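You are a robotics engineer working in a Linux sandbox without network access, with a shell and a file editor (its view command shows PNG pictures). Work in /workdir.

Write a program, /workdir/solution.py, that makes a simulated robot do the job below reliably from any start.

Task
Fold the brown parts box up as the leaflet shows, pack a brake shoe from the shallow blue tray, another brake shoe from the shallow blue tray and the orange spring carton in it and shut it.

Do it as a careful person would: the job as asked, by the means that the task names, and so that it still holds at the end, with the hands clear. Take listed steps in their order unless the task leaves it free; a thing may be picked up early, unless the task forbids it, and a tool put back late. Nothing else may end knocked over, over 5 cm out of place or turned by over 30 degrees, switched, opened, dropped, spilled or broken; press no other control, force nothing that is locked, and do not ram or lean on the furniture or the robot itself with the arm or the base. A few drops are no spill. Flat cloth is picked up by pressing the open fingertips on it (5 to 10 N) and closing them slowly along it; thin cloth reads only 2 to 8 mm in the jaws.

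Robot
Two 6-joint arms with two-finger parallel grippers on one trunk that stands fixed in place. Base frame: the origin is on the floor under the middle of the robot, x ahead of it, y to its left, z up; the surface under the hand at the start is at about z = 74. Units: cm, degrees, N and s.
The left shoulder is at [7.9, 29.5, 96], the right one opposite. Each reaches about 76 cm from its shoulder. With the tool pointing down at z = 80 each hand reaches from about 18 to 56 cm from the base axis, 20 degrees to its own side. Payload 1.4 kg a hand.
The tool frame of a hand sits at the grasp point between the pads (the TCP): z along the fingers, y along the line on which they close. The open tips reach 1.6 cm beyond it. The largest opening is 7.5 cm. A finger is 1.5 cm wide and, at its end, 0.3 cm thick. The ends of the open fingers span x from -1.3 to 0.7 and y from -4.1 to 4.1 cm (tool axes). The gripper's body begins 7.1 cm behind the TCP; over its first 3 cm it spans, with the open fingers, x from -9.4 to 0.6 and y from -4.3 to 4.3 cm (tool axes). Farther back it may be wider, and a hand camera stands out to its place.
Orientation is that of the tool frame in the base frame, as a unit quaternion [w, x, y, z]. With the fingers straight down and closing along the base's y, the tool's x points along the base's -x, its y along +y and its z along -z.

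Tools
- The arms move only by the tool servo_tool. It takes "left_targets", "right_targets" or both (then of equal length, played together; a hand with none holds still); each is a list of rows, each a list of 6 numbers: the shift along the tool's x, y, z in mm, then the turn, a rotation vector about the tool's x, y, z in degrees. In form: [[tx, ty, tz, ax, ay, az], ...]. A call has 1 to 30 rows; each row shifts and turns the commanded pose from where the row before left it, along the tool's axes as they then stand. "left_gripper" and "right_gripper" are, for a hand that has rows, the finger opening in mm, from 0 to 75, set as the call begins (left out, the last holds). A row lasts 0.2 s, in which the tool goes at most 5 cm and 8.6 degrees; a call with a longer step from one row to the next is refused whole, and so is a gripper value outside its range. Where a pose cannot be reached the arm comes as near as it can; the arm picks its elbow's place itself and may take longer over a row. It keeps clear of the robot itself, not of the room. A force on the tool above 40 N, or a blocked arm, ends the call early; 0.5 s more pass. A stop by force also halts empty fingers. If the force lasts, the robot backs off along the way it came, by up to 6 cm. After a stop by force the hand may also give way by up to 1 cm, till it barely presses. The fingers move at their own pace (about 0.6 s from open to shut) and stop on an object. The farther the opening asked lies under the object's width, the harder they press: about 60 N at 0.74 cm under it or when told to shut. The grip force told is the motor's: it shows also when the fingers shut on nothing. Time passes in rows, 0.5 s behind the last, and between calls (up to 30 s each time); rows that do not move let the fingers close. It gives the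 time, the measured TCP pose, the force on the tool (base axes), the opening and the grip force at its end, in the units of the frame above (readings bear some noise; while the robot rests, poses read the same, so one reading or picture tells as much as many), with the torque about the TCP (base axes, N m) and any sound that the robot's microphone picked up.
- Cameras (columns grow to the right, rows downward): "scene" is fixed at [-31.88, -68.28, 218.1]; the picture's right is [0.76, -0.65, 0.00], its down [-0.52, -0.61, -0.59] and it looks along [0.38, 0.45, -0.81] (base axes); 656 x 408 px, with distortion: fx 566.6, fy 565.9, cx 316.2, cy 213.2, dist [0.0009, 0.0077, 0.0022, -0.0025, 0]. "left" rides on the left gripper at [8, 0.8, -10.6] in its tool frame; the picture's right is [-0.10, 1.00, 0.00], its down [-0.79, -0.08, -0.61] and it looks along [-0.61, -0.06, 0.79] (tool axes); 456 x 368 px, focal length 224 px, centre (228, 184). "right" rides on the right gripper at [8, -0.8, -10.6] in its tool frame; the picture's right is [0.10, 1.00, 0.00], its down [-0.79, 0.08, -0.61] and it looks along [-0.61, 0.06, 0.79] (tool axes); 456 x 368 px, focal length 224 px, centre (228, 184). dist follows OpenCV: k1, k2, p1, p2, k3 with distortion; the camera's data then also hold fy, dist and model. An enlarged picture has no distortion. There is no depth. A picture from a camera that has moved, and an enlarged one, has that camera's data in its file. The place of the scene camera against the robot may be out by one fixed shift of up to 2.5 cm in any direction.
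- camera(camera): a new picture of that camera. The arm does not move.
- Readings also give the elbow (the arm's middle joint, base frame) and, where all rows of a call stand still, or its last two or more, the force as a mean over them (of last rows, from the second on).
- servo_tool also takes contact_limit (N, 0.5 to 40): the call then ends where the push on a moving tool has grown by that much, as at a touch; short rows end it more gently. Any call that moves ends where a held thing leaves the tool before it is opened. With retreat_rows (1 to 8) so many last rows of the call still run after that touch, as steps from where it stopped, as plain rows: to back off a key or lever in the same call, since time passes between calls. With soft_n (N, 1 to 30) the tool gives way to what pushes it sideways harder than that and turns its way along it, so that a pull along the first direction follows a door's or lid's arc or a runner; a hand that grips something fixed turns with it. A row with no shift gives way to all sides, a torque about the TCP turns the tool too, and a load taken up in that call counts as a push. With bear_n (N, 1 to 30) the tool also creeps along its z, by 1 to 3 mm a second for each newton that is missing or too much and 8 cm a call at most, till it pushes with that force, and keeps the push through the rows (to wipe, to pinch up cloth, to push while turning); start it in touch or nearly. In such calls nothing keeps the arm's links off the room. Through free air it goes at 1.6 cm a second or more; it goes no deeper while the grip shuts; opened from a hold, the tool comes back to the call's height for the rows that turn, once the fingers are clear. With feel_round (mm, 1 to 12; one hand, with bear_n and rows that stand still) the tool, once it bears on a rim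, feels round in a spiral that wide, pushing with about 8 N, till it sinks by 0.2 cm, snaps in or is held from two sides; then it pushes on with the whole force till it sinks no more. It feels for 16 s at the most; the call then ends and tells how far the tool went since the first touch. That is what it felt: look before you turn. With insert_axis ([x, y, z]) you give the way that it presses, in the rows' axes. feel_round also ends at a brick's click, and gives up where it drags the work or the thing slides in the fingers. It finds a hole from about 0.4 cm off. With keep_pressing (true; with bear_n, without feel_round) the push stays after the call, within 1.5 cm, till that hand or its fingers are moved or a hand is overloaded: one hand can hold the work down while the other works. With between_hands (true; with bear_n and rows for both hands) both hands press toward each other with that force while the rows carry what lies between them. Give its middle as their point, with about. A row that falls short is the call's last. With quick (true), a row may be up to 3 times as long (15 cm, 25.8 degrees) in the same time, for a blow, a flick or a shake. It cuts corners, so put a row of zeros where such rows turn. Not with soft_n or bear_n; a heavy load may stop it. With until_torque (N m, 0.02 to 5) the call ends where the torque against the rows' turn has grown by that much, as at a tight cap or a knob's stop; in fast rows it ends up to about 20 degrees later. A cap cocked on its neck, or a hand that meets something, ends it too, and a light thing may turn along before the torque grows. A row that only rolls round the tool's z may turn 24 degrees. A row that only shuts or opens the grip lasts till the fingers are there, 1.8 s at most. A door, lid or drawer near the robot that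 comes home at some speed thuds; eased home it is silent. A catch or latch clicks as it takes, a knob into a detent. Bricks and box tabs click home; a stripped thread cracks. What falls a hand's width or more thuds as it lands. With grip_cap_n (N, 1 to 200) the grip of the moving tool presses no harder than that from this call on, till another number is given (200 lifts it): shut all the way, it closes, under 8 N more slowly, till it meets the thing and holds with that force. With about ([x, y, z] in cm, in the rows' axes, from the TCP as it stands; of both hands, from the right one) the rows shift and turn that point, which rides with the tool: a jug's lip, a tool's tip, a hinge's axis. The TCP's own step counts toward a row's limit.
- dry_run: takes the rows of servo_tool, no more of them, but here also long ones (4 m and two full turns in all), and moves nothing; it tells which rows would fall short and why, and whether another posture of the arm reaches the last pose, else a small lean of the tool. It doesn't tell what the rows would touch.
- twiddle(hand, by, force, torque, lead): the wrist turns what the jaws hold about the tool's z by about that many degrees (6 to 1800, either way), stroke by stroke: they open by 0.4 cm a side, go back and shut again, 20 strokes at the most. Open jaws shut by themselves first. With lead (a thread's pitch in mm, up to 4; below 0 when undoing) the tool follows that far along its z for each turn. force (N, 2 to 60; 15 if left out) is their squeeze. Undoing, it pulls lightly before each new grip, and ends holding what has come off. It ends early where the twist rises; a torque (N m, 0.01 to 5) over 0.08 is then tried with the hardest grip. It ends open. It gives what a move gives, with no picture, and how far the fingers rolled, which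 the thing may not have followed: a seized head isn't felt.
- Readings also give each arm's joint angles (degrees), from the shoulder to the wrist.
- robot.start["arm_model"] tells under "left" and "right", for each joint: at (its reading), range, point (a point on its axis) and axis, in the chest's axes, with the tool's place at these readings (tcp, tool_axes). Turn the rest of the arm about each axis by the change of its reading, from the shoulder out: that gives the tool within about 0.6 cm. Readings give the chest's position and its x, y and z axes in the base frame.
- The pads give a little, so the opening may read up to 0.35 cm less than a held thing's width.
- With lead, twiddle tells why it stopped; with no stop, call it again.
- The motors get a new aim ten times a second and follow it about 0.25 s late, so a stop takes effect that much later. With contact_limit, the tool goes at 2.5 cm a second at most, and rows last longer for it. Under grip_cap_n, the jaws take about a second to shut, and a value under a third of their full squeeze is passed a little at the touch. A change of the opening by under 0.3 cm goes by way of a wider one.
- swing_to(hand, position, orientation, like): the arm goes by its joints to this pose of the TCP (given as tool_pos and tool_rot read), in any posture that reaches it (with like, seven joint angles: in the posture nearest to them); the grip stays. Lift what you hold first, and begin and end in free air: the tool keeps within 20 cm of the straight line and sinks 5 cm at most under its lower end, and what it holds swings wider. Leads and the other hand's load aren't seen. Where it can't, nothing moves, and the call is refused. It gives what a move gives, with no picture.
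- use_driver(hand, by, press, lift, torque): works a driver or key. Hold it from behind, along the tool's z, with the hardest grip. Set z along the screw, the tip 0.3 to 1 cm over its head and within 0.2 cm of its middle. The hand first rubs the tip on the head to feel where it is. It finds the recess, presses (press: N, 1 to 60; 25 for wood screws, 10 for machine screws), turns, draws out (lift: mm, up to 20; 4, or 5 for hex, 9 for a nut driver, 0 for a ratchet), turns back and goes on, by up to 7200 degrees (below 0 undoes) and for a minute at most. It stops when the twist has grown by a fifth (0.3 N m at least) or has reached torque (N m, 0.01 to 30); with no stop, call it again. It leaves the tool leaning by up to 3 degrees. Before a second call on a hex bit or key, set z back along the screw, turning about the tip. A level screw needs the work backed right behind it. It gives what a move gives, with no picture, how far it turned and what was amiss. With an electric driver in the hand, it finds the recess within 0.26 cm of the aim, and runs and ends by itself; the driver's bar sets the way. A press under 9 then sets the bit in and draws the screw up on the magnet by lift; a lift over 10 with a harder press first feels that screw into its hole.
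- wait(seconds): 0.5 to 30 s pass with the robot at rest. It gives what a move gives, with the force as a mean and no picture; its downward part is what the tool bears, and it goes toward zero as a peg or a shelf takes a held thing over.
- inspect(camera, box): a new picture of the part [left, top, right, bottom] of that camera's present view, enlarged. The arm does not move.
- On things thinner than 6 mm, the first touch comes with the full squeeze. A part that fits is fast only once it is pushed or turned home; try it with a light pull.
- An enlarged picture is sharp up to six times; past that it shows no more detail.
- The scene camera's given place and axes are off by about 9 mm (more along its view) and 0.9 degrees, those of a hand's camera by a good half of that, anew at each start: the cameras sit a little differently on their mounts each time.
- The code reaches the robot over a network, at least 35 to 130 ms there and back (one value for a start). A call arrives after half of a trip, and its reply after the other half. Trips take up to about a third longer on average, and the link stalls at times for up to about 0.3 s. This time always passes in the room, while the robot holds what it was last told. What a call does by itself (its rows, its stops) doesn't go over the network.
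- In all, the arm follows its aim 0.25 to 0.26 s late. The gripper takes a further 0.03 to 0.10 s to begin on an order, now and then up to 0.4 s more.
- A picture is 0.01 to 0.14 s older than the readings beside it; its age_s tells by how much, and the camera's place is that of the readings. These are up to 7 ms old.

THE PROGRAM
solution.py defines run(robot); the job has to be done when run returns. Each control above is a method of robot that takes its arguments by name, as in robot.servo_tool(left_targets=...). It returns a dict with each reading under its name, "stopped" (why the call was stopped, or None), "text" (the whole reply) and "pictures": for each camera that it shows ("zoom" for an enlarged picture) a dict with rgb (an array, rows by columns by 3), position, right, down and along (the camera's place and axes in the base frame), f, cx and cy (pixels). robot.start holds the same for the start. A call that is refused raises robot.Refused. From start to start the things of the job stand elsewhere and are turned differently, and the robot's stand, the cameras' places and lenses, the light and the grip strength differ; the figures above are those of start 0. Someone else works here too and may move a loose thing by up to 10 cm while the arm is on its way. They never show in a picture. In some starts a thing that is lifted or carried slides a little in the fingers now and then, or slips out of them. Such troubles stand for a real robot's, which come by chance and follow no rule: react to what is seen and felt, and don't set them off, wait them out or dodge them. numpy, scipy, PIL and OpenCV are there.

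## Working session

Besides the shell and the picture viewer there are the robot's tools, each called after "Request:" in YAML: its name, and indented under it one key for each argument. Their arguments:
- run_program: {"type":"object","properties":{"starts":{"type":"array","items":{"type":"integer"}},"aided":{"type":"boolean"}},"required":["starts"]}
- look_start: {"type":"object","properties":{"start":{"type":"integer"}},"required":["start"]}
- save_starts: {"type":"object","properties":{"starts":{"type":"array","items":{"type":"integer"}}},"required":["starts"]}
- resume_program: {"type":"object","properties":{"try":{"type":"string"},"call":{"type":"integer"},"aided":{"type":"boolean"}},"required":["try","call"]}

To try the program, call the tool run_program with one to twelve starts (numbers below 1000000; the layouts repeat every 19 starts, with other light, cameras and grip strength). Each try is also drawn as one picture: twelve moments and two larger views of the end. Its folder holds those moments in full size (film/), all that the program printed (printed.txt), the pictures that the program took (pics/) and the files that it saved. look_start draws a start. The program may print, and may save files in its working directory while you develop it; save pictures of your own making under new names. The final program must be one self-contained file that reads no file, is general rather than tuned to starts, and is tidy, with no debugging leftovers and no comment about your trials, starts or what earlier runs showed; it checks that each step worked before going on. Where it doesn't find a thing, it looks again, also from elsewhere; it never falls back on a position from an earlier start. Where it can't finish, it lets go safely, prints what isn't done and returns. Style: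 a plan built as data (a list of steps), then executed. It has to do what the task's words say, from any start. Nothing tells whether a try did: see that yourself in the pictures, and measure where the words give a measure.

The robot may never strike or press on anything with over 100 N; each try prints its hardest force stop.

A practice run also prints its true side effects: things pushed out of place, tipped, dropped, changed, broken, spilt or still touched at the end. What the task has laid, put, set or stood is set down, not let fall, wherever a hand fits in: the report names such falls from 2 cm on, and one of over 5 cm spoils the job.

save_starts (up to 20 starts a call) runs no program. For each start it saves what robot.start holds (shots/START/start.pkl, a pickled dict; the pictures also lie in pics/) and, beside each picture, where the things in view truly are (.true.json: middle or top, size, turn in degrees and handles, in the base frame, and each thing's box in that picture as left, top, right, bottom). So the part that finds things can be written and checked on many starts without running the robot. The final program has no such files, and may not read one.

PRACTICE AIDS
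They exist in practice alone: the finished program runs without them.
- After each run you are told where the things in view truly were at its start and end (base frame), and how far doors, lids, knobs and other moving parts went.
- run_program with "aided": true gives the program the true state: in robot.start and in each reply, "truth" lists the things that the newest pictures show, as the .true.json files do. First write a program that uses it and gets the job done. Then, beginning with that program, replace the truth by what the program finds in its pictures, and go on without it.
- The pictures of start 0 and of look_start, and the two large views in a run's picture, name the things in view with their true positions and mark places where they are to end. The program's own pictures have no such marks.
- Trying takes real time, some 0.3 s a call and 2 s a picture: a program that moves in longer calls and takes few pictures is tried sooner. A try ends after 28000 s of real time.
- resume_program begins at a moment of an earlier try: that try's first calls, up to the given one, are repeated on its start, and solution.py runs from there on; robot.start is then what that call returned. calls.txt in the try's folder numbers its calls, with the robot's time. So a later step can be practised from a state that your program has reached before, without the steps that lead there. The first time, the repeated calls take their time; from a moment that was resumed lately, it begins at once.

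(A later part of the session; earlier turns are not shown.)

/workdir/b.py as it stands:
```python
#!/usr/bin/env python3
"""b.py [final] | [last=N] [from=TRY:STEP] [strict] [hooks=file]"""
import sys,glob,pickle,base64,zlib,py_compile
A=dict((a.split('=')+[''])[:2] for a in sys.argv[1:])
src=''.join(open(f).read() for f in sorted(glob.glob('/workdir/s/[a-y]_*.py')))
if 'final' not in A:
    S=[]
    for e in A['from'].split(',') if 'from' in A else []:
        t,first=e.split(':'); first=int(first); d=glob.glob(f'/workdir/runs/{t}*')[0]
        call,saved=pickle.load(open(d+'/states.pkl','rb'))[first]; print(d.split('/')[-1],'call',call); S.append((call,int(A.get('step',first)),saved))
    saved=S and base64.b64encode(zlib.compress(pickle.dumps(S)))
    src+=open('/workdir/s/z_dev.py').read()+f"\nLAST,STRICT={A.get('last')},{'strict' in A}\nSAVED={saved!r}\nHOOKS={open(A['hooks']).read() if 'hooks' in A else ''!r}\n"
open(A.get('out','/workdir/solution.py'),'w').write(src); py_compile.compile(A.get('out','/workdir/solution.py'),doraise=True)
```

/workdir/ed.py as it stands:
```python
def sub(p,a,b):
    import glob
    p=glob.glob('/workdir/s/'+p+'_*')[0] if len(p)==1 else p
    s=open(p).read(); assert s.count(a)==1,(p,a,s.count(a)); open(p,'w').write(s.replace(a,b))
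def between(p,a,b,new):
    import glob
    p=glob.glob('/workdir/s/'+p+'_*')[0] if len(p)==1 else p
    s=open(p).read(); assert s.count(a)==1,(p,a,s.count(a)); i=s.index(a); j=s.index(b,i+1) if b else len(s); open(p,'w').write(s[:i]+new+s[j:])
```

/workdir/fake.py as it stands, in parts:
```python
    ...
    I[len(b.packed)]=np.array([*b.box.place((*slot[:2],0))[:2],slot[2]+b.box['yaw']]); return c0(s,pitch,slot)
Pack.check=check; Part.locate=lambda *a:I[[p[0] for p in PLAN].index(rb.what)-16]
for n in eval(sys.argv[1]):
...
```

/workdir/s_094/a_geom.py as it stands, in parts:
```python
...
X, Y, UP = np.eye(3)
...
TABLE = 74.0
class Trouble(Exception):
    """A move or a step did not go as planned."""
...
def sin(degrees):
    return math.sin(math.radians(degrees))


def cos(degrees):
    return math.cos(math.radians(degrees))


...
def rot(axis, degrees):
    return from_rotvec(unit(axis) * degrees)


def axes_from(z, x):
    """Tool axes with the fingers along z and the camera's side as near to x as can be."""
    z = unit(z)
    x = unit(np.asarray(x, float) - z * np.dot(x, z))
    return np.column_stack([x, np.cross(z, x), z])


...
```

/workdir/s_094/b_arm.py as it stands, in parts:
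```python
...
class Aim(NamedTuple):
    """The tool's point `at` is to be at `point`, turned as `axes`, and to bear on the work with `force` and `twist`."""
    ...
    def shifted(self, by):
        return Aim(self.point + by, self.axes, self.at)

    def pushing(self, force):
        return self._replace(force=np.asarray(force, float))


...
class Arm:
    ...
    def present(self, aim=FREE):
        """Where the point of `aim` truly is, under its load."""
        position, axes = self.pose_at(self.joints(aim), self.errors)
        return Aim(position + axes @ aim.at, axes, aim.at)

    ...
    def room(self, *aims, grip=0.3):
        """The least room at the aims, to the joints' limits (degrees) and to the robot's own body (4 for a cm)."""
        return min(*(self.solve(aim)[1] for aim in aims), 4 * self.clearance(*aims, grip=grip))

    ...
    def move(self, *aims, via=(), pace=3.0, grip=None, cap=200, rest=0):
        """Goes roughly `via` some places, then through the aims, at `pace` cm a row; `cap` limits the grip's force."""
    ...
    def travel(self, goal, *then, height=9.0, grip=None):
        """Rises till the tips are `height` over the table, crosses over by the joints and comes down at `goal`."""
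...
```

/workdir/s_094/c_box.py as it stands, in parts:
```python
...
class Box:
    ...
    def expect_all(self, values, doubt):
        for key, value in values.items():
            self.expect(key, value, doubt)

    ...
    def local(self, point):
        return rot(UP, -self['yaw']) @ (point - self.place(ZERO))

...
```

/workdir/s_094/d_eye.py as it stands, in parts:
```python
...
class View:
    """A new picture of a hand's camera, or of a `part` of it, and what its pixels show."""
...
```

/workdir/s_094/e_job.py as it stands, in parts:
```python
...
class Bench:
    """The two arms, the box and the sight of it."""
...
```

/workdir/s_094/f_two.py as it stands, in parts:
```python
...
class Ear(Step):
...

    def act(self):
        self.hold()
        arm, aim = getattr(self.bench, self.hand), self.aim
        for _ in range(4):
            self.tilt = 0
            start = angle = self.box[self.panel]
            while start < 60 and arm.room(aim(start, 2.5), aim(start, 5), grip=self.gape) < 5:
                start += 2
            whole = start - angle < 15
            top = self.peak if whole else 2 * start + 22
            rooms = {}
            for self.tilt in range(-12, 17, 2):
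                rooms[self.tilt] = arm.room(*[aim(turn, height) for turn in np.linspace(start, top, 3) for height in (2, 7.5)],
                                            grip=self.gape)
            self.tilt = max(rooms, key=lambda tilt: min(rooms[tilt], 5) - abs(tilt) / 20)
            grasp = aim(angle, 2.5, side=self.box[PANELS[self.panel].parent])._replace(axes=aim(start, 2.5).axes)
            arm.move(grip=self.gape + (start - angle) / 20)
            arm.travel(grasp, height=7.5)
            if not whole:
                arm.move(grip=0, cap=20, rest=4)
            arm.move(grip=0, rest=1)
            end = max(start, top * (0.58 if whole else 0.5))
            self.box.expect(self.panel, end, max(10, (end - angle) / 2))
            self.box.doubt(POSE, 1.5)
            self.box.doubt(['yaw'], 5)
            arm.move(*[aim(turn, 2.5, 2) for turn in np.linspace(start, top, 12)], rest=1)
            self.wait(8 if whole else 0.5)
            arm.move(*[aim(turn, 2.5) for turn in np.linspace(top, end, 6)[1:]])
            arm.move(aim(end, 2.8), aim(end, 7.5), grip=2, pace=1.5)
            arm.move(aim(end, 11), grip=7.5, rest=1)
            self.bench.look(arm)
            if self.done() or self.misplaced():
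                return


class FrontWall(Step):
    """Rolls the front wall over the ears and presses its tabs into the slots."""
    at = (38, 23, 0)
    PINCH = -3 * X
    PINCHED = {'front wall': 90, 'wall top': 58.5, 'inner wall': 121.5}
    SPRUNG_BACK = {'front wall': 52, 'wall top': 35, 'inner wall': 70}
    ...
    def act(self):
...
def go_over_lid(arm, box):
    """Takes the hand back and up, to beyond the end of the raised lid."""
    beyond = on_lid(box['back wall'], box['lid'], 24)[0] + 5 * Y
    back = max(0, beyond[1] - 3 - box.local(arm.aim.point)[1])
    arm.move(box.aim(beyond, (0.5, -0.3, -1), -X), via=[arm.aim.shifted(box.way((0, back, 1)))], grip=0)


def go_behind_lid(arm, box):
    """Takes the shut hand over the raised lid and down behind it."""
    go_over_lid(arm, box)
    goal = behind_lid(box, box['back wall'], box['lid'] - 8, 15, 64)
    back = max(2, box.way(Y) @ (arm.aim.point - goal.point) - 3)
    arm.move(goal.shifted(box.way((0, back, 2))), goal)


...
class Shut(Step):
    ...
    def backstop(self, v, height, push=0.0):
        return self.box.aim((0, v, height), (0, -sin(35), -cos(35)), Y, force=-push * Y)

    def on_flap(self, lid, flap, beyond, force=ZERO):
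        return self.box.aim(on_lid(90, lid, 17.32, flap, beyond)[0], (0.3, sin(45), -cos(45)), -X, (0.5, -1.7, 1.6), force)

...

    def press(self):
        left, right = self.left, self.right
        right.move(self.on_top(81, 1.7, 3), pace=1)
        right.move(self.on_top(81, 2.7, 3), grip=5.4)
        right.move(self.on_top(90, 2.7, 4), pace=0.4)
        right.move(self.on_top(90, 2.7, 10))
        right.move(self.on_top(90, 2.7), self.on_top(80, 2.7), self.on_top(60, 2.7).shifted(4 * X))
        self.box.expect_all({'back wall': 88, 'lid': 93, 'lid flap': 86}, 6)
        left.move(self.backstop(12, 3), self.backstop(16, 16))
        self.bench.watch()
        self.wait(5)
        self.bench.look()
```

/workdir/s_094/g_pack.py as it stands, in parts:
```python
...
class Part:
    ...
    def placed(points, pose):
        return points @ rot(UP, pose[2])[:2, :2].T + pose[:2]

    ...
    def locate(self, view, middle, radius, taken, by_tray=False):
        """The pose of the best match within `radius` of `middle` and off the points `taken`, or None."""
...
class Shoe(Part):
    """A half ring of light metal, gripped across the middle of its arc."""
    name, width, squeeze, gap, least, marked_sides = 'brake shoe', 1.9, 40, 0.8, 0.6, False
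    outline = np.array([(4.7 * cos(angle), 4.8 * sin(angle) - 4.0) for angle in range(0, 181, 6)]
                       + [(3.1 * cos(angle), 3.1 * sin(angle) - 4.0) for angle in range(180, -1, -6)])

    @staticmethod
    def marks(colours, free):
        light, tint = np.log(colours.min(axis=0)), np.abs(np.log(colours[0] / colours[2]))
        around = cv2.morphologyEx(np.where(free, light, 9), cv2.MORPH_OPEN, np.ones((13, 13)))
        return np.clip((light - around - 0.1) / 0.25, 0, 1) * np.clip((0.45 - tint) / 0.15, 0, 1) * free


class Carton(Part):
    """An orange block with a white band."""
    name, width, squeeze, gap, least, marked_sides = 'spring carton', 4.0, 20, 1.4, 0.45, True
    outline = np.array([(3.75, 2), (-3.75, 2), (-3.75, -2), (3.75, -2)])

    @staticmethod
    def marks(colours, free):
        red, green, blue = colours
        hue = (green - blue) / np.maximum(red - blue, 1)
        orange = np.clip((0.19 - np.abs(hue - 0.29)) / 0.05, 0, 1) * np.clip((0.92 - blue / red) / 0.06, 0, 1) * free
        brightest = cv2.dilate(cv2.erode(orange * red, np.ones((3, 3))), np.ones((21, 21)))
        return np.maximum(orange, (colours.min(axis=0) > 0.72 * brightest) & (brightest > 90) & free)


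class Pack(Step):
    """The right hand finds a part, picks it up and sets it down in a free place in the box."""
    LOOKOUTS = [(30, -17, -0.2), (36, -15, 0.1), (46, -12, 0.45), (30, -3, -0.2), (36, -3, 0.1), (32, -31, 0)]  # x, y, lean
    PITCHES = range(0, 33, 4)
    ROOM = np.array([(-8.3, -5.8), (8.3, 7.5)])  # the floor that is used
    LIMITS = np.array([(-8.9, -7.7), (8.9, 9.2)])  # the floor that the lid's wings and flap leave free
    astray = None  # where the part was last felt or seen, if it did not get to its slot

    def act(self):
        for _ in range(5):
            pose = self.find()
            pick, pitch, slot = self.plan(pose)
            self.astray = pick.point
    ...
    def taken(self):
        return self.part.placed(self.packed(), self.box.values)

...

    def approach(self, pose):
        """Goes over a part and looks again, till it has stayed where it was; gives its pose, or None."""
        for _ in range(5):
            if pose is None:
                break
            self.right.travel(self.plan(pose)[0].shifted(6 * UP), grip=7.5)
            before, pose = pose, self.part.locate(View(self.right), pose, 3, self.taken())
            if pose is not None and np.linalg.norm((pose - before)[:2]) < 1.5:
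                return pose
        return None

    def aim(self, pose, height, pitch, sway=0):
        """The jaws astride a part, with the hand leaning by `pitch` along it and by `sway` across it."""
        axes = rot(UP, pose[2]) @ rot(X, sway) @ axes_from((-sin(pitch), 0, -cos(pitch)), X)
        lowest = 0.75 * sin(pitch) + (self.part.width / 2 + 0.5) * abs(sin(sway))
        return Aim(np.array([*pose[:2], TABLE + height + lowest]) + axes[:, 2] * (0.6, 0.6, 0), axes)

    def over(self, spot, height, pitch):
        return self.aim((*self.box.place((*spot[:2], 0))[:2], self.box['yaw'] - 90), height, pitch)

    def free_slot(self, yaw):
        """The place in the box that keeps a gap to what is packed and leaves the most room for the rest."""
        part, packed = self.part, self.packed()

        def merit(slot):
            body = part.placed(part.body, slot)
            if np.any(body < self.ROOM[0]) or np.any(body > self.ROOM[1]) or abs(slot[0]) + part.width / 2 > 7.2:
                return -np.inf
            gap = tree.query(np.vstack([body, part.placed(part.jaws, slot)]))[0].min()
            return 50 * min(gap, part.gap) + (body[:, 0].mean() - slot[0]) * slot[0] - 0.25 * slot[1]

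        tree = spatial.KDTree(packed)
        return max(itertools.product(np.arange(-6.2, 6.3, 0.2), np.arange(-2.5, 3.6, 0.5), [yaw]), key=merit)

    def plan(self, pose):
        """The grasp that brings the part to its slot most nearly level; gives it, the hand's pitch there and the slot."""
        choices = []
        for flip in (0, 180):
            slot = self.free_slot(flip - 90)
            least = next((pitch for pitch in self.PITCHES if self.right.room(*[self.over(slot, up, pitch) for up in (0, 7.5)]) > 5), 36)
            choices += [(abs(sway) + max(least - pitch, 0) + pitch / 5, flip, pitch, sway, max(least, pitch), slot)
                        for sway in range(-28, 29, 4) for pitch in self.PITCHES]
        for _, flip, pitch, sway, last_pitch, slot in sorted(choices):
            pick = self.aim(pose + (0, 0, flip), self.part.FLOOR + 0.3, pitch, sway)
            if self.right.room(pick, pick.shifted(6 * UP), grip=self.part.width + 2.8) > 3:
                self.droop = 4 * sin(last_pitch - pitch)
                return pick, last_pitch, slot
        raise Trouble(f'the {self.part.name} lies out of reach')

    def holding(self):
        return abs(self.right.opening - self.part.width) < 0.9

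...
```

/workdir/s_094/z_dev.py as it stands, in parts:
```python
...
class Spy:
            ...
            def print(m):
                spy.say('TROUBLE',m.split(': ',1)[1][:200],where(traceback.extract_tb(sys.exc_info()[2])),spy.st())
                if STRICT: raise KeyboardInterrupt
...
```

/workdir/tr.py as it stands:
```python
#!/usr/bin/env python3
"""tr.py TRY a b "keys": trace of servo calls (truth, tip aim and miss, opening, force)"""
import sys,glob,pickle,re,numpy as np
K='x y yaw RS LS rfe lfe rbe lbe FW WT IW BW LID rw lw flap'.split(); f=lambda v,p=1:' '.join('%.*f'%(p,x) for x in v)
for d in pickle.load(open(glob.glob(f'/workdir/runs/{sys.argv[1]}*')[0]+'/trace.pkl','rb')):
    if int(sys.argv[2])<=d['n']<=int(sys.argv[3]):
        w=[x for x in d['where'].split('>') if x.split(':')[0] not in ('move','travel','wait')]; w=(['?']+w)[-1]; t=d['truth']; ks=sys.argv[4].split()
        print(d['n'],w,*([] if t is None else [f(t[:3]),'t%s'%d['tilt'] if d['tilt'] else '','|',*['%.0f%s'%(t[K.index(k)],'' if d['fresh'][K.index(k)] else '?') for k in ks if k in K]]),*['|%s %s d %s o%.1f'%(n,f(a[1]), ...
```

```bash
cd /workdir; python3 - <<'E'
from ed import *
between('f','    def act(self):\n        self.lower()','    def press(self):','''    def act(self):
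        lid = self.box['back wall'] + self.box['lid'] - 90
        if lid < 67:
            self.lower()
        else:
            self.left.travel(self.backstop(11.5, 10), height=14)
        self.tuck(np.clip(lid, 67, 76))
        self.press()

    def lower(self):
        aim, wall, lid = functools.partial(behind_lid, self.box), self.box['back wall'], self.box['lid']
        if lid < 25:
            go_behind_lid(self.left, self.box)
            upright = [aim(wall, lid, 14, 62), aim(90, lid, 10, 56, 1.5)]
        else:  # a lid that has been over before is pushed at its foot, so that its wings clear the ears
            go_over_lid(self.left, self.box)
            upright = [aim(wall, lid, 1, 45).shifted(self.box.way(3 * Y)),
                       *[aim(angle, lid, 1, 45, push) for angle, push in ((wall, 0), (70, 2), (90, 3))]]
        self.right.travel(*[self.box.aim((0, v, 3.5), (0.3, sin(55), -cos(55)), -X) for v in (-11, -9.5)], grip=0)
        self.left.move(*upright, pace=1.5)
        self.box.expect_all({'back wall': 50, 'lid': 40, 'lid flap': min(self.box['lid flap'], 56)}, 12)
        self.left.move(*[aim(90, angle, 9 + angle / 20, 64 - angle / 2, 2.5) for angle in (30, 46, 58, 66) if angle > min(lid, 57)],
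                       pace=1)
        self.right.move(*[self.right.aim.shifted(self.box.way((0, -4, rise))) for rise in (1, 11)])

    def tuck(self, lid):
        """Folds the flap past square against the left hand and lowers it; pushes harder if it lands on the wall."""
        left, right, flap = self.left, self.right, self.box['lid flap']
        right.travel(self.on_flap(lid, flap - 30, 3.2), height=0, grip=3.4)
        right.move(self.on_flap(lid, flap, 2.2), self.on_flap(lid + 1, flap + 4, 2.2, (0, 0.6, -1)), pace=1)
        left.move(left.aim.shifted(3 * UP), self.backstop(11.5, 10), self.backstop(11.5, 3), grip=7)
        left.move(self.backstop(9.9, 3), pace=1)
        left.move(self.backstop(9.85, 3, 1.5))
        right.move(self.on_flap(lid + 2, 78, 2.2, (0, 1.5, -0.7)), pace=0.6)
        for push in np.arange(2.5, 8, 0.9):
            left.move(self.backstop(9.85, 3, push - 0.7))
            right.move(self.on_flap(70, 102, 2.2, (0, push, -0.3 - 0.22 * push)), pace=0.6)
            if push > 6:
                right.move(self.on_flap(76, 102, 2.6, (0, push, -2)), self.on_flap(81, 100, 2.7, (0, push, -3)), pace=0.5)
                _, beyond, above = self.box.local(right.present(right.aim).point) - self.box.local(right.aim.point)
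                if beyond > -0.8 and above < 0.9:
                    break
        left.move(self.backstop(9.85, 3, push / 2))
        right.move(right.aim.pushing(-3 * UP), pace=1)
        left.move(self.backstop(10.2, 3))

''')
sub('g',"    name, width, squeeze, gap, least, marked_sides = 'brake shoe', 1.9, 40, 0.8, 0.6, False","    name, width, squeeze, sway, gap, least, marked_sides = 'brake shoe', 1.9, 40, 24, 0.8, 0.6, False")
sub('g',"    name, width, squeeze, gap, least, marked_sides = 'spring carton', 4.0, 20, 1.4, 0.45, True","    name, width, squeeze, sway, gap, least, marked_sides = 'spring carton', 4.0, 20, 12, 1.4, 0.45, True")
between('g','    def approach(self, pose):','    def over(self','''    def approach(self, pose):
        """Goes over a part and looks again, till it lies in reach and has stayed where it was; gives its pose, or None."""
        for _ in range(6):
            if pose is None:
                break
            planned = self.plan(pose)
            if planned:
                self.right.travel(planned[0].shifted(6 * UP), grip=7.5)
            else:
                pose = self.slide_into_reach(pose)
            before, pose = pose, self.part.locate(View(self.right), pose, 3, self.taken())
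            if planned and pose is not None and np.linalg.norm((pose - before)[:2]) < 1.5 and self.plan(pose):
                return pose
        return None

    def slide_into_reach(self, pose):
        """Slides a part sideways under the shut fingertips; gives the pose that it should then have."""
        arm, across = self.right, rot(UP, pose[2]) @ Y
        way = 9 * across * np.sign(across[:2] @ (self.HANDY - pose[:2]))
        for sway, pitch, flip in itertools.product(sorted(range(-44, 45, 4), key=abs), (0, 12), (0, 180)):
            top = self.aim(pose + (0, 0, flip), self.part.FLOOR + self.part.HEIGHT, pitch, sway)
            if arm.room(top, top.shifted(3 * UP), top.shifted(way)) > 3:
                arm.travel(top.shifted(1.2 * UP), height=6, grip=0)
                arm.move(top.pushing(-3 * UP), pace=0.25)
                arm.move(top.shifted(way).pushing(way / 6 - 3 * UP), pace=0.8)
                arm.move(top.shifted(way + 2 * UP), top.shifted(way + 6 * UP))
                arm.move(grip=7.5, rest=2)
                return pose + way
        raise Trouble(f'the {self.part.name} lies out of reach')

    @staticmethod
    def aim(pose, height, pitch, sway=0):
        """The jaws astride a part, with the hand leaning by `pitch` along it and by `sway` across it."""
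        axes = rot(UP, pose[2]) @ rot(X, sway) @ axes_from((-sin(pitch), 0, -cos(pitch)), X)
        return Aim(np.array([*pose[:2], TABLE + height + 0.75 * sin(pitch)]) + axes[:, 2] * (0.6, 0.6, 0), axes)

''')
between('g','    def plan(self, pose):','    def holding(','''    def plan(self, pose):
        """The grasp that brings the part to its slot most nearly level, the hand's pitch there and the slot; or None."""
        part, choices = self.part, []
        for flip in (0, 180):
            slot = self.free_slot(flip - 90)
            least = next((pitch for pitch in self.PITCHES if self.right.room(*[self.over(slot, up, pitch) for up in (0, 7.5)]) > 5), 36)
            choices += [(abs(sway) + max(least - pitch, 0) + pitch / 5, flip, pitch, sway, max(least, pitch), slot)
                        for sway in range(-part.sway, part.sway + 1, 4) for pitch in self.PITCHES]
        for _, flip, pitch, sway, last_pitch, slot in sorted(choices):
            pick = self.aim(pose + (0, 0, flip), part.FLOOR + 0.3 + (part.width / 2 - 0.6) * abs(sin(sway)), pitch, sway)
            if self.right.room(pick, pick.shifted(6 * UP), grip=part.width + 2.8) > 3:
                self.droop = 4 * sin(last_pitch - pitch)
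                return pick, last_pitch, slot
        return None

''')
E
cat ed.py | head -20; python3 - <<'E'
import time
exec(open('/tmp/lib.py').read())
class R:
    start=pickle.load(open('/workdir/shots/18/start.pkl','rb')); Refused=KeyError
b=Bench(R); b.box.values[:3]=(34.5,14.5,-2); s=Pack(b,part=Carton()); b.packed=[Shoe().placed(Shoe().body,(5,0,90))]
t=time.time(); s.plan(np.array([40,-20,90.])); print(time.time()-t)
E
sed -n '/^class Shut/,$p' s/f_two.py | head -30; ./b.py from=094_start94:18,094_start92:19,094_start87:19,094_start78:19
```

```text
def sub(p,a,b):
    import glob
    p=glob.glob('/workdir/s/'+p+'_*')[0] if len(p)==1 else p
    s=open(p).read(); assert s.count(a)==1,(p,a,s.count(a)); open(p,'w').write(s.replace(a,b))
def between(p,a,b,new):
    import glob
    p=glob.glob('/workdir/s/'+p+'_*')[0] if len(p)==1 else p
    s=open(p).read(); assert s.count(a)==1,(p,a,s.count(a)); i=s.index(a); j=s.index(b,i+1) if b else len(s); open(p,'w').write(s[:i]+new+s[j:])
0.1410081386566162
class Shut(Step):
    """The left hand pushes the lid over; the right one steers the flap inside the front wall and presses the lid home."""

    def done(self):
        return self.box['back wall'] > 82 and self.box['back wall'] + self.box['lid'] > 176

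    def backstop(self, v, height, push=0.0):
        return self.box.aim((0, v, height), (0, -sin(35), -cos(35)), Y, force=-push * Y)

    def on_flap(self, lid, flap, beyond, force=ZERO):
        return self.box.aim(on_lid(90, lid, 17.32, flap, beyond)[0], (0.3, sin(45), -cos(45)), -X, (0.5, -1.7, 1.6), force)

    def on_top(self, lid, finger, push=0.0):
        return self.box.aim(on_lid(90, lid, 14.9)[0], (0.3, sin(24), -cos(24)), -X, (0.5, finger, 1.6), -push * UP)

    def act(self):
        lid = self.box['back wall'] + self.box['lid'] - 90
        if lid < 67:
            self.lower()
        else:
            self.left.travel(self.backstop(11.5, 10), height=14)
        self.tuck(np.clip(lid, 67, 76))
        self.press()

    def lower(self):
        aim, wall, lid = functools.partial(behind_lid, self.box), self.box['back wall'], self.box['lid']
        if lid < 25:
            go_behind_lid(self.left, self.box)
            upright = [aim(wall, lid, 14, 62), aim(90, lid, 10, 56, 1.5)]
        else:  # a lid that has been over before is pushed at its foot, so that its wings clear the ears
094_start94 call 535
094_start92 call 531
094_start87 call 589
094_start78 call 546
```

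```bash
cd /workdir; python3 - <<'E'
from ed import *
sub('f',"self.on_flap(lid + 2, 78, 2.2,","self.on_flap(lid + 2, max(flap + 4, 78), 2.2,")
E
./b.py from=094_start94:18,094_start92:19,094_start87:19,094_start78:19
```

```text
094_start94 call 535
094_start92 call 531
094_start87 call 589
094_start78 call 546
```

Request:
resume_program:
  try: "094_start94"
  call: 535
  aided: true

```text
start 94: the program ran to its end; ended at 1067 s after 6 calls; force stops 2, the hardest at 40 N; side effects: none; picture: runs/095_start94/film.png
truly, at the start (base frame, cm): brown parts box middle [40.8, 26.2, 74.1], turned 1.0 degrees; brake shoe middle [54.9, -7.6, 75.4], turned 88.0 degrees; brown parts box inside top [40.8, 26.4, 74.3], turned 1.0 degrees; brake shoe middle [45.4, -7.9, 75.4], turned 95.0 degrees; orange spring carton middle [64.3, -7.3, 75.4], turned 88.0 degrees; green t-shirt middle [40.5, -43.3, 79.3], its own corners (two of the hem, then the upper outer ends) [[47.1, -42.4, 74.6], [45.9, -39.8, 74.5], [49.2, -43.5, 74.5], [42.7, -32.7, 79.8]], the middle of its top edge [37.3, -39.6, 84.7], 11% lying open; large white tub middle [53.5, -44.0, 78.2], turned -90.0 degrees; brown parts box left side middle [28.6, 25.9, 74.1], turned to 0.0 degrees (shut 90.0, open 0.0); brown parts box left front ear middle [28.9, 14.2, 74.1], turned to -0.0 degrees (shut 90.0, open 0.0); brown parts box front wall middle [41.1, 14.5, 74.1], turned to -0.0 degrees (shut 90.0, open 0.0); brown parts box left back ear middle [28.3, 37.6, 74.1], turned to 0.0 degrees (shut 90.0, open 0.0); brown parts box wall top middle [41.2, 11.6, 74.1], turned to -0.0 degrees (shut 90.0, open 0.0); red t-shirt middle [64.3, -43.4, 79.3], its own corners (two of the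 hem, then the upper outer ends) [[63.4, -36.9, 74.6], [60.8, -38.1, 74.5], [64.5, -34.8, 74.5], [53.7, -41.3, 79.8]], the middle of its top edge [60.6, -46.7, 84.7], 11% lying open; brown parts box back wall middle [40.5, 38.0, 74.1], turned to -0.0 degrees (shut 90.0, open 0.0); brown parts box inner wall middle [41.3, 8.8, 74.1], turned to -0.0 degrees (shut 90.0, open 0.0); brown parts box right side middle [53.0, 26.5, 74.1], turned to 0.0 degrees (shut 90.0, open 0.0)
truly, at the end (base frame, cm): brown parts box middle [34.0, 14.7, 74.1], turned -2.0 degrees; brake shoe middle [39.7, 12.7, 75.3], turned 91.0 degrees; brown parts box inside top [34.0, 14.8, 74.3], turned -2.0 degrees; brake shoe middle [34.1, 13.3, 75.3], turned 87.0 degrees; orange spring carton middle [64.3, -7.3, 75.4], turned 88.0 degrees; brown parts box lid flap middle [34.9, 42.1, 89.3], turned to 51.2 degrees (shut 90.0, open 0.0); brown parts box lid middle [34.7, 35.0, 82.2], turned to -0.5 degrees (shut 90.0, open 0.0); brown parts box left lid wing middle [25.4, 34.4, 84.0], turned to 89.9 degrees (shut 90.0, open 0.0); brown parts box right lid wing middle [43.9, 33.8, 84.0], turned to 89.4 degrees (shut 90.0, open 0.0); brown parts box wall top middle [33.8, 5.8, 79.3], turned to 87.6 degrees (shut 90.0, open 0.0); brown parts box front wall middle [33.7, 5.5, 76.7], turned to 89.4 degrees (shut 90.0, open 0.0); brown parts box inner wall middle [33.8, 6.2, 76.8], turned to 91.6 degrees (shut 90.0, open 0.0); brown parts box right front ear middle [40.5, 5.6, 76.7], turned to 89.6 degrees (shut 90.0, open 0.0); brown parts box left front ear middle [27.0, 6.0, 76.7], turned to 89.6 degrees (shut 90.0, open 0.0); shallow blue tray middle [54.9, -7.6, 74.5], turned 92.0 degrees; brown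 parts box back wall middle [34.4, 25.9, 75.7], turned to 36.1 degrees (shut 90.0, open 0.0)
truly, parts that move: brown parts box left side turns from 90 (shut) to 0 (open) degrees: 0 at the start, 0 to 149.9 on the way, 89.1 at the end; brown parts box left front ear turns from 90 (shut) to 0 (open) degrees: -0 at the start, -41.4 to 134.6 on the way, 89.6 at the end; brown parts box front wall turns from 90 (shut) to 0 (open) degrees: -0 at the start, -2.6 to 90.6 on the way, 89.4 at the end; brown parts box left back ear turns from 90 (shut) to 0 (open) degrees: 0 at the start, -41.4 to 146.7 on the way, 87 at the end; brown parts box wall top turns from 90 (shut) to 0 (open) degrees: -0 at the start, -0.7 to 88.5 on the way, 87.6 at the end; brown parts box back wall turns from 90 (shut) to 0 (open) degrees: -0 at the start, -1.8 to 90.5 on the way, 36.1 at the end; brown parts box inner wall turns from 90 (shut) to 0 (open) degrees: -0 at the start, -0 to 124.6 on the way, 91.6 at the end; brown parts box right side turns from 90 (shut) to 0 (open) degrees: 0 at the start, 0 to 153.3 on the way, 89.4 at the end
```

```bash
cd /workdir; cat runs/095_start94/log.txt | cut -c1-200
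```

```text
[536] STEP 18 pack the spring carton t=1060/0
[538]   part 0.00 None 
[540]   part 0.68 [ 65.8  -7.6 268. ] e[ 1.5 -0.3  0. ]
[540] Traceback (most recent call last):
  File "solution.py", line 1880, in run
    if not carry_out(bench,what,step): spy.say('FAILED',what); break
           ~~~~~~~~~^^^^^^^^^^^^^^^^^
  File "solution.py", line 1773, in carry_out
    step.act()
    ~~~~~~~~^^
  File "solution.py", line 1570, in act
    pose = self.find()
  File "solution.py", line 1591, in find
    pose = self.approach(self.part.locate(View(self.right), middle, radius, self.taken(), by_tray))
  File "solution.py", line 1605, in approach
    pose = self.slide_into_reach(pose)
  File "solution.py", line 1614, in slide_into_reach
    way = 9 * across * np.sign(across[:2] @ (self.HANDY - pose[:2]))
                                             ^^^^^^^^^^
AttributeError: 'Pack' object has no attribute 'HANDY'

[541] END [34.  14.7 -1.9] t0 RS?=89 LS?=89 rfe=90 lfe=90 rbe?=88 lbe?=87 FW=89 WT=88 IW=92 BW=36 rw=89 lw=90 flap=51 t=1067/6
```

```bash
cd /workdir; python3 - <<'E'
from ed import *
sub('g',"    PITCHES = range(0, 33, 4)\n","    HANDY = (42, -20)  # the middle of the hand's reach\n    PITCHES = range(0, 33, 4)\n")
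sub('fake.py',"Pack.check=check;","s0=Pack.slide_into_reach\ndef slide(s,p):\n    I[len(b.packed)]=s0(s,p); o.append('SLID'); return I[len(b.packed)]\nPack.slide_into_reach=slide; Pack.check=check;")
E
python3 fake.py "[18,6]" v; ./b.py from=094_start94:18,094_start92:19,094_start87:19,094_start78:19
```

```text
18 467 10 91 91 9 92 92 [53. -7.] p16 x[-0. -9.] u4.2 v-1.0 y-21; [44. -8.] p8 x[-1.  9.] u-4.2 v-0.5 y-17; SLID [55. -7.] p24 x[-0. -8.] u0.0 v3.5 y-23; 
6 473 11 91 91 8 92 92 [ 33. -23.] p8 x[-1. -9.] u-4.2 v-0.5 y-35; [ 43. -23.] p12 x[ 0. -9.] u0.6 v-0.5 y-36; SLID [ 31. -23.] p28 x[-1. -8.] u5.0 v3.0 y-40; 
094_start94 call 535
094_start92 call 531
094_start87 call 589
094_start78 call 546
```

Request:
resume_program:
  try: "094_start94"
  call: 535
  aided: true

```text
start 94: the program ran to its end; ended at 1184 s after 67 calls; force stops 0; side effects: none; picture: runs/096_start94/film.png
truly, at the start (base frame, cm): brown parts box middle [40.8, 26.2, 74.1], turned 1.0 degrees; brake shoe middle [54.9, -7.6, 75.4], turned 88.0 degrees; brown parts box inside top [40.8, 26.4, 74.3], turned 1.0 degrees; brake shoe middle [45.4, -7.9, 75.4], turned 95.0 degrees; orange spring carton middle [64.3, -7.3, 75.4], turned 88.0 degrees; green t-shirt middle [40.5, -43.3, 79.3], its own corners (two of the hem, then the upper outer ends) [[47.1, -42.4, 74.6], [45.9, -39.8, 74.5], [49.2, -43.5, 74.5], [42.7, -32.7, 79.8]], the middle of its top edge [37.3, -39.6, 84.7], 11% lying open; large white tub middle [53.5, -44.0, 78.2], turned -90.0 degrees; brown parts box left side middle [28.6, 25.9, 74.1], turned to 0.0 degrees (shut 90.0, open 0.0); brown parts box left front ear middle [28.9, 14.2, 74.1], turned to -0.0 degrees (shut 90.0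, open 0.0); brown parts box front wall middle [41.1, 14.5, 74.1], turned to -0.0 degrees (shut 90.0, open 0.0); brown parts box left back ear middle [28.3, 37.6, 74.1], turned to 0.0 degrees (shut 90.0, open 0.0); brown parts box wall top middle [41.2, 11.6, 74.1], turned to -0.0 degrees (shut 90.0, open 0.0); red t-shirt middle [64.3, -43.4, 79.3], its own corners (two of the hem, then the upper outer ends) [[63.4, -36.9, 74.6], [60.8, -38.1, 74.5], [64.5, -34.8, 74.5], [53.7, -41.3, 79.8]], the middle of its top edge [60.6, -46.7, 84.7], 11% lying open; brown parts box back wall middle [40.5, 38.0, 74.1], turned to -0.0 degrees (shut 90.0, open 0.0); brown parts box inner wall middle [41.3, 8.8, 74.1], turned to -0.0 degrees (shut 90.0, open 0.0); brown parts box right side middle [53.0, 26.5, 74.1], turned to 0.0 degrees (shut 90.0, open 0.0)
truly, at the end (base frame, cm): brown parts box back wall middle [33.8, 23.2, 76.7], turned to 88.1 degrees (shut 90.0, open 0.0); brown parts box lid middle [33.5, 14.6, 78.9], turned to 94.1 degrees (shut 90.0, open 0.0); brown parts box left lid wing middle [24.3, 14.6, 76.9], turned to 89.8 degrees (shut 90.0, open 0.0); brown parts box right side middle [43.2, 13.7, 76.7], turned to 89.6 degrees (shut 90.0, open 0.0); brown parts box wall top middle [33.3, 5.1, 79.3], turned to 87.4 degrees (shut 90.0, open 0.0); brown parts box left side middle [23.8, 14.2, 76.7], turned to 89.6 degrees (shut 90.0, open 0.0); brown parts box front wall middle [33.2, 4.8, 76.7], turned to 89.4 degrees (shut 90.0, open 0.0); brown parts box inner wall middle [33.3, 5.5, 76.8], turned to 91.8 degrees (shut 90.0, open 0.0); shallow blue tray middle [54.9, -7.6, 74.5], turned 92.0 degrees; green t-shirt middle [40.5, -43.3, 79.3], its own corners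 (two of the hem, then the upper outer ends) [[47.1, -42.4, 74.6], [45.9, -39.8, 74.5], [49.2, -43.5, 74.5], [42.7, -32.7, 79.8]], the middle of its top edge [37.3, -39.6, 84.7], 11% lying open; box leaflet middle [72.6, 30.6, 87.3], turned -83.0 degrees; large white tub middle [53.5, -44.0, 78.2], turned -90.0 degrees
truly, parts that move: brown parts box left side turns from 90 (shut) to 0 (open) degrees: 0 at the start, 0 to 89.6 on the way, 89.6 at the end; brown parts box left front ear turns from 90 (shut) to 0 (open) degrees: -0 at the start, -0 to -0 on the way, -0 at the end; brown parts box front wall turns from 90 (shut) to 0 (open) degrees: -0 at the start, -0 to 89.4 on the way, 89.4 at the end; brown parts box left back ear turns from 90 (shut) to 0 (open) degrees: 0 at the start, 0 to 90.6 on the way, 90.2 at the end; brown parts box wall top turns from 90 (shut) to 0 (open) degrees: -0 at the start, -0 to 87.6 on the way, 87.4 at the end; brown parts box back wall turns from 90 (shut) to 0 (open) degrees: -0 at the start, -0 to 90.5 on the way, 88.1 at the end; brown parts box inner wall turns from 90 (shut) to 0 (open) degrees: -0 at the start, -0 to 91.8 on the way, 91.8 at the end; brown parts box right side turns from 90 (shut) to 0 (open) degrees: 0 at the start, 0 to 89.6 on the way, 89.6 at the end
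```

```bash
cd /workdir; cat runs/096_start94/log.txt | cut -c1-200; ./tr.py 096 538 556 "parts" | sed 's/b 39[^;]*;//; s/b 34[^;]*;//' | cut -c1-160; ./tr.py 096 557 640 "BW LID flap" | grep -E "lower|tuck|press" | grep -v '|L -\?0.0 9.[89]'| cut -c1-120
```

```text
[536] STEP 18 pack the spring carton t=1060/0
[538]   part 0.00 None 
[540]   part 0.64 [ 65.8  -7.6 268. ] e[ 1.5 -0.3  0. ]
[546]   part 0.64 [ 57.4  -7.3 272. ] e[ 1.5 -0.3  4. ]
[548]   part 0.74 [57.  -7.3 88. ] e[ 1.1 -0.3  0. ]
[553]    opening 3.97
[556]   look [34.7 14.5 -2.5] e[ 0.7 -0.2 -0.6] RS=90 LS=89 rfe=90(+90) lfe=90(+90) rbe=85(-3) lbe=86 FW=89 WT=84(-4) IW=96(+5) BW=37 rw=88(-2) lw=91 flap=57(+6) q0.98,0.92,101
[562]    brought 24 [29.7 18.2]
[564]   look [34.6 14.5 -2.2] e[ 1.  -0.2 -0.4] WT=84(-4) IW=96(+5) flap=57(+6) q0.99,0.95,84
[565]   part 0.87 [ 29.3  18.2 268. ] e[0.8 0.1 1. ]
[565] STEP 19 shut the lid t=1117/41
[601]   look [34.5 13.8 -2.2] e[ 1.  -0.2 -0.7] lbe=82(-8) WT=84(-3) IW=96(+5) BW=90(+2) LID=93 flap=86 q0.98,0.98,548
[601] ALL DONE
[602] END [33.5 14.  -1.5] t0 RS=90 LS=90 rbe?=90 lbe?=90 FW=89 WT=87 IW=92 BW=88 LID=94 rw?=89 lw=90 flap?=86 t=1184/97
539 find:1591 34.0 14.7 -1.8  | |R 2.2 -29.4 19.0 d 0.1 -0.1 0.1 o7.5   o 64.3 -7.3 75.4 88 t0;
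541 slide_into_reach:1619 34.0 14.7 -1.8  | |R 31.9 -20.7 3.6 d 0.1 -0.1 0.1 o0.0   o 64.3 -7.3 75.4 88 t0;
542 slide_into_reach:1620 34.0 14.7 -1.8  | |R 31.9 -20.7 2.4 d -0.3 -0.3 -0.1 o0.0   o 64.5 -7.2 75.4 88 t0;
543 slide_into_reach:1621 34.0 14.7 -1.8  | |R 22.9 -20.8 2.4 d 0.1 -0.2 0.0 o0.0   o 56.0 -6.9 75.4 88 t0;
544 slide_into_reach:1622 34.0 14.7 -1.8  | |R 22.9 -20.8 8.4 d 0.0 -0.3 -0.3 o0.0   o 55.9 -7.0 75.4 88 t0;
545 slide_into_reach:1623 34.0 14.7 -1.8  | |R 22.9 -20.8 8.4 d 0.1 -0.3 -0.2 o7.5   o 55.9 -7.0 75.4 88 t0;
547 approach:1604 34.0 14.7 -1.8  | |R 23.2 -20.4 7.2 d 0.1 -0.1 0.3 o7.5   o 55.9 -7.0 75.4 88 t0;
549 pick_up:1670 34.0 14.7 -1.8  | |R 23.2 -20.4 7.2 d -0.0 -0.1 -0.1 o6.7   o 55.9 -7.0 75.4 88 t0;
550 pick_up:1671 34.0 14.7 -1.8  | |R 22.9 -20.5 4.1 d 0.1 -0.0 0.1 o6.7   o 55.9 -7.0 75.4 88 t0;
551 pick_up:1672 34.0 14.7 -1.8  | |R 22.9 -20.5 1.9 d 0.0 -0.1 0.1 o6.7   o 55.9 -7.0 75.4 88 t0;
552 pick_up:1673 34.0 14.7 -1.8  | |R 22.9 -20.5 1.1 d -0.1 -0.1 0.1 o6.7   o 55.9 -7.0 75.4 88 t0;
553 pick_up:1674 34.0 14.7 -1.8  | |R 22.9 -20.5 1.1 d -0.1 -0.2 -0.3 o4.0   o 55.9 -6.9 75.4 88 t0;
554 bring:1697 34.0 14.7 -1.8  | |R -5.2 -16.8 4.3 d -0.0 -0.2 -0.1 o3.9   o 28.2 -2.1 78.8 88 t0;
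555 bring:1698 34.0 14.7 -1.8  | |R -5.2 -12.8 7.8 d -0.0 -0.2 -0.0 o3.9   o 28.4 1.9 82.5 88 t0;
568 lower:1441 33.6 14.7 -1.8  | 36 -1 51 |R 0.0 -9.5 3.5 d 0.1 -0.2 -0.0 o0.0
569 lower:1442 33.6 14.6 -1.7  | 87 5 51 |L 1.0 9.3 15.3 d -0.1 -0.3 0.0 o0.0
570 lower:1444 33.6 14.6 -1.7  | 90 67 51 |L 1.0 -2.0 10.4 d -0.3 0.4 -0.5 o0.0
571 lower:1446 33.6 14.6 -1.7  | 90 67 51 |R -0.0 -13.5 14.5 d -0.0 -0.1 -0.1 o0.0
572 tuck:1451 33.6 14.6 -1.7  | 90 67 51 |R -0.0 -10.0 12.0 d 0.1 -0.2 0.0 o3.4
573 tuck:1452 33.6 14.6 -1.8  | 90 69 56 |R -0.0 -8.7 10.5 d -0.0 -0.3 -0.2 o3.4
574 tuck:1453 33.6 14.6 -1.8  | 90 69 56 |L 0.0 11.5 3.0 d -0.0 -0.2 -0.0 o7.0
577 tuck:1456 33.6 14.6 -1.8  | 90 70 67 |R -0.0 -8.3 9.7 d -0.1 -0.4 -0.3 o3.4
579 tuck:1459 33.6 14.6 -1.8  | 90 71 86 |R -0.0 -7.6 9.0 d -0.1 -0.6 -0.4 o3.4
581 tuck:1459 33.6 14.6 -1.6  | 90 71 91 |R -0.0 -7.6 9.0 d -0.1 -0.4 -0.3 o3.4
583 tuck:1459 33.6 14.6 -1.6  | 90 70 95 |R -0.0 -7.6 9.0 d -0.1 -0.2 -0.2 o3.4
585 tuck:1459 33.6 14.6 -1.6  | 90 69 101 |R -0.0 -7.6 9.0 d -0.1 0.1 0.1 o3.4
587 tuck:1459 33.6 14.6 -1.6  | 90 67 112 |R -0.0 -7.6 9.0 d -0.1 0.6 0.5 o3.4
588 tuck:1461 33.6 14.6 -1.8  | 90 77 115 |R -0.0 -8.1 5.3 d -0.1 0.8 0.5 o3.5
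590 tuck:1466 33.6 14.5 -1.8  | 90 81 108 |R -0.0 -8.1 5.3 d 0.1 0.1 -0.2 o3.4
591 tuck:1467 33.6 14.5 -1.8  | 90 82 106 |L 0.0 10.2 3.0 d -0.1 -0.1 0.1 o7.0
592 press:1471 33.5 14.0 -1.6  | 87 86 91 |R -0.0 -5.5 7.7 d -0.1 -0.4 -0.6 o3.4
593 press:1472 33.5 14.0 -1.5  | 87 87 91 |R -0.0 -5.5 7.7 d -0.3 -0.5 -0.9 o5.4
594 press:1473 33.5 14.0 -1.6  | 88 94 86 |R 0.0 -5.8 5.4 d -0.5 -0.8 -0.6 o5.4
595 press:1474 33.5 14.0 -1.5  | 88 94 86 |R 0.0 -5.8 5.4 d -0.4 -0.8 -0.6 o5.5
596 press:1475 33.5 14.0 -1.6  | 88 94 86 |R 4.0 -3.5 12.8 d 0.0 -0.1 -0.0 o5.4
597 press:1477 33.5 14.0 -1.5  | 88 94 86 |L -0.0 16.0 16.0 d 0.0 -0.1 0.1 o7.0
599 press:1479 33.5 14.0 -1.5  | 88 94 86?
```

```bash
cd /workdir; python3 - <<'E'
from ed import *
sub('f',"for push in np.arange(2.5, 8, 0.9):","for push in (2.5, 3.5, 4.5, 5.5, 6.2, 6.9, 7.6):")
sub('f',"            if push > 6:\n","            if push > 5:\n")
E
./b.py from=094_start94:18; python3 - <<'E'
from ed import *
sub('solution.py',"for push in (2.5, 3.5, 4.5, 5.5, 6.2, 6.9, 7.6):","self.n=getattr(self,'n',0)+1\n        for push in [0,(1.8,),(2.5,3.2),(2.5, 3.5, 4.5, 5.5, 6.2, 6.9, 7.6),(2.5, 3.5, 4.5, 5.5, 6.2, 6.9, 7.6)][self.n]:")
sub('solution.py',"            if push > 5:\n","            if push > [0,1,3,5,5][self.n]:\n")
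E
```

```text
094_start94 call 535
```

Request:
resume_program:
  try: "094_start94"
  call: 535
  aided: true

```text
start 94: the program ran to its end; ended at 1386 s after 163 calls; force stops 0; side effects: none; picture: runs/097_start94/film.png
truly, at the start (base frame, cm): brown parts box middle [40.8, 26.2, 74.1], turned 1.0 degrees; brake shoe middle [54.9, -7.6, 75.4], turned 88.0 degrees; brown parts box inside top [40.8, 26.4, 74.3], turned 1.0 degrees; brake shoe middle [45.4, -7.9, 75.4], turned 95.0 degrees; orange spring carton middle [64.3, -7.3, 75.4], turned 88.0 degrees; green t-shirt middle [40.5, -43.3, 79.3], its own corners (two of the hem, then the upper outer ends) [[47.1, -42.4, 74.6], [45.9, -39.8, 74.5], [49.2, -43.5, 74.5], [42.7, -32.7, 79.8]], the middle of its top edge [37.3, -39.6, 84.7], 11% lying open; large white tub middle [53.5, -44.0, 78.2], turned -90.0 degrees; brown parts box left side middle [28.6, 25.9, 74.1], turned to 0.0 degrees (shut 90.0, open 0.0); brown parts box left front ear middle [28.9, 14.2, 74.1], turned to -0.0 degrees (shut 90.0, open 0.0); brown parts box front wall middle [41.1, 14.5, 74.1], turned to -0.0 degrees (shut 90.0, open 0.0); brown parts box left back ear middle [28.3, 37.6, 74.1], turned to 0.0 degrees (shut 90.0, open 0.0); brown parts box wall top middle [41.2, 11.6, 74.1], turned to -0.0 degrees (shut 90.0, open 0.0); red t-shirt middle [64.3, -43.4, 79.3], its own corners (two of the hem, then the upper outer ends) [[63.4, -36.9, 74.6], [60.8, -38.1, 74.5], [64.5, -34.8, 74.5], [53.7, -41.3, 79.8]], the middle of its top edge [60.6, -46.7, 84.7], 11% lying open; brown parts box back wall middle [40.5, 38.0, 74.1], turned to -0.0 degrees (shut 90.0, open 0.0); brown parts box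 inner wall middle [41.3, 8.8, 74.1], turned to -0.0 degrees (shut 90.0, open 0.0); brown parts box right side middle [53.0, 26.5, 74.1], turned to 0.0 degrees (shut 90.0, open 0.0)
truly, at the end (base frame, cm): brown parts box middle [34.9, 12.6, 74.1], turned -2.0 degrees; brake shoe middle [40.8, 10.9, 75.3], turned 91.0 degrees; brown parts box inside top [34.9, 12.7, 74.3], turned -2.0 degrees; brake shoe middle [35.1, 11.4, 75.3], turned 87.0 degrees; orange spring carton middle [29.6, 16.3, 75.3], turned 86.0 degrees; brown parts box lid middle [35.2, 22.9, 86.4], turned to 54.3 degrees (shut 90.0, open 0.0); brown parts box lid flap middle [35.1, 20.4, 96.9], turned to -3.5 degrees (shut 90.0, open 0.0); brown parts box left lid wing middle [25.9, 21.1, 86.3], turned to 88.5 degrees (shut 90.0, open 0.0); brown parts box right lid wing middle [44.3, 20.6, 86.3], turned to 89.1 degrees (shut 90.0, open 0.0); brown parts box back wall middle [35.2, 23.4, 76.1], turned to 49.8 degrees (shut 90.0, open 0.0); brown parts box left back ear middle [28.3, 21.7, 76.7], turned to 87.1 degrees (shut 90.0, open 0.0); brown parts box right back ear middle [42.0, 21.3, 76.7], turned to 88.1 degrees (shut 90.0, open 0.0); brown parts box wall top middle [34.6, 3.7, 79.3], turned to 84.8 degrees (shut 90.0, open 0.0); brown parts box left side middle [25.2, 12.8, 76.7], turned to 89.2 degrees (shut 90.0, open 0.0); brown parts box right side middle [44.5, 12.3, 76.7], turned to 89.3 degrees (shut 90.0, open 0.0); brown parts box front wall middle [34.6, 3.4, 76.7], turned to 89.5 degrees (shut 90.0, open 0.0)
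truly, parts that move: brown parts box left side turns from 90 (shut) to 0 (open) degrees: 0 at the start, 0 to 89.2 on the way, 89.2 at the end; brown parts box left front ear turns from 90 (shut) to 0 (open) degrees: -0 at the start, -0 to -0 on the way, -0 at the end; brown parts box front wall turns from 90 (shut) to 0 (open) degrees: -0 at the start, -0 to 90.5 on the way, 89.5 at the end; brown parts box left back ear turns from 90 (shut) to 0 (open) degrees: 0 at the start, 0 to 90 on the way, 87.1 at the end; brown parts box wall top turns from 90 (shut) to 0 (open) degrees: -0 at the start, -0 to 87.6 on the way, 84.8 at the end; brown parts box back wall turns from 90 (shut) to 0 (open) degrees: -0 at the start, -0 to 90.5 on the way, 49.8 at the end; brown parts box inner wall turns from 90 (shut) to 0 (open) degrees: -0 at the start, -0 to 92.3 on the way, 92.3 at the end; brown parts box right side turns from 90 (shut) to 0 (open) degrees: 0 at the start, 0 to 89.4 on the way, 89.3 at the end
```

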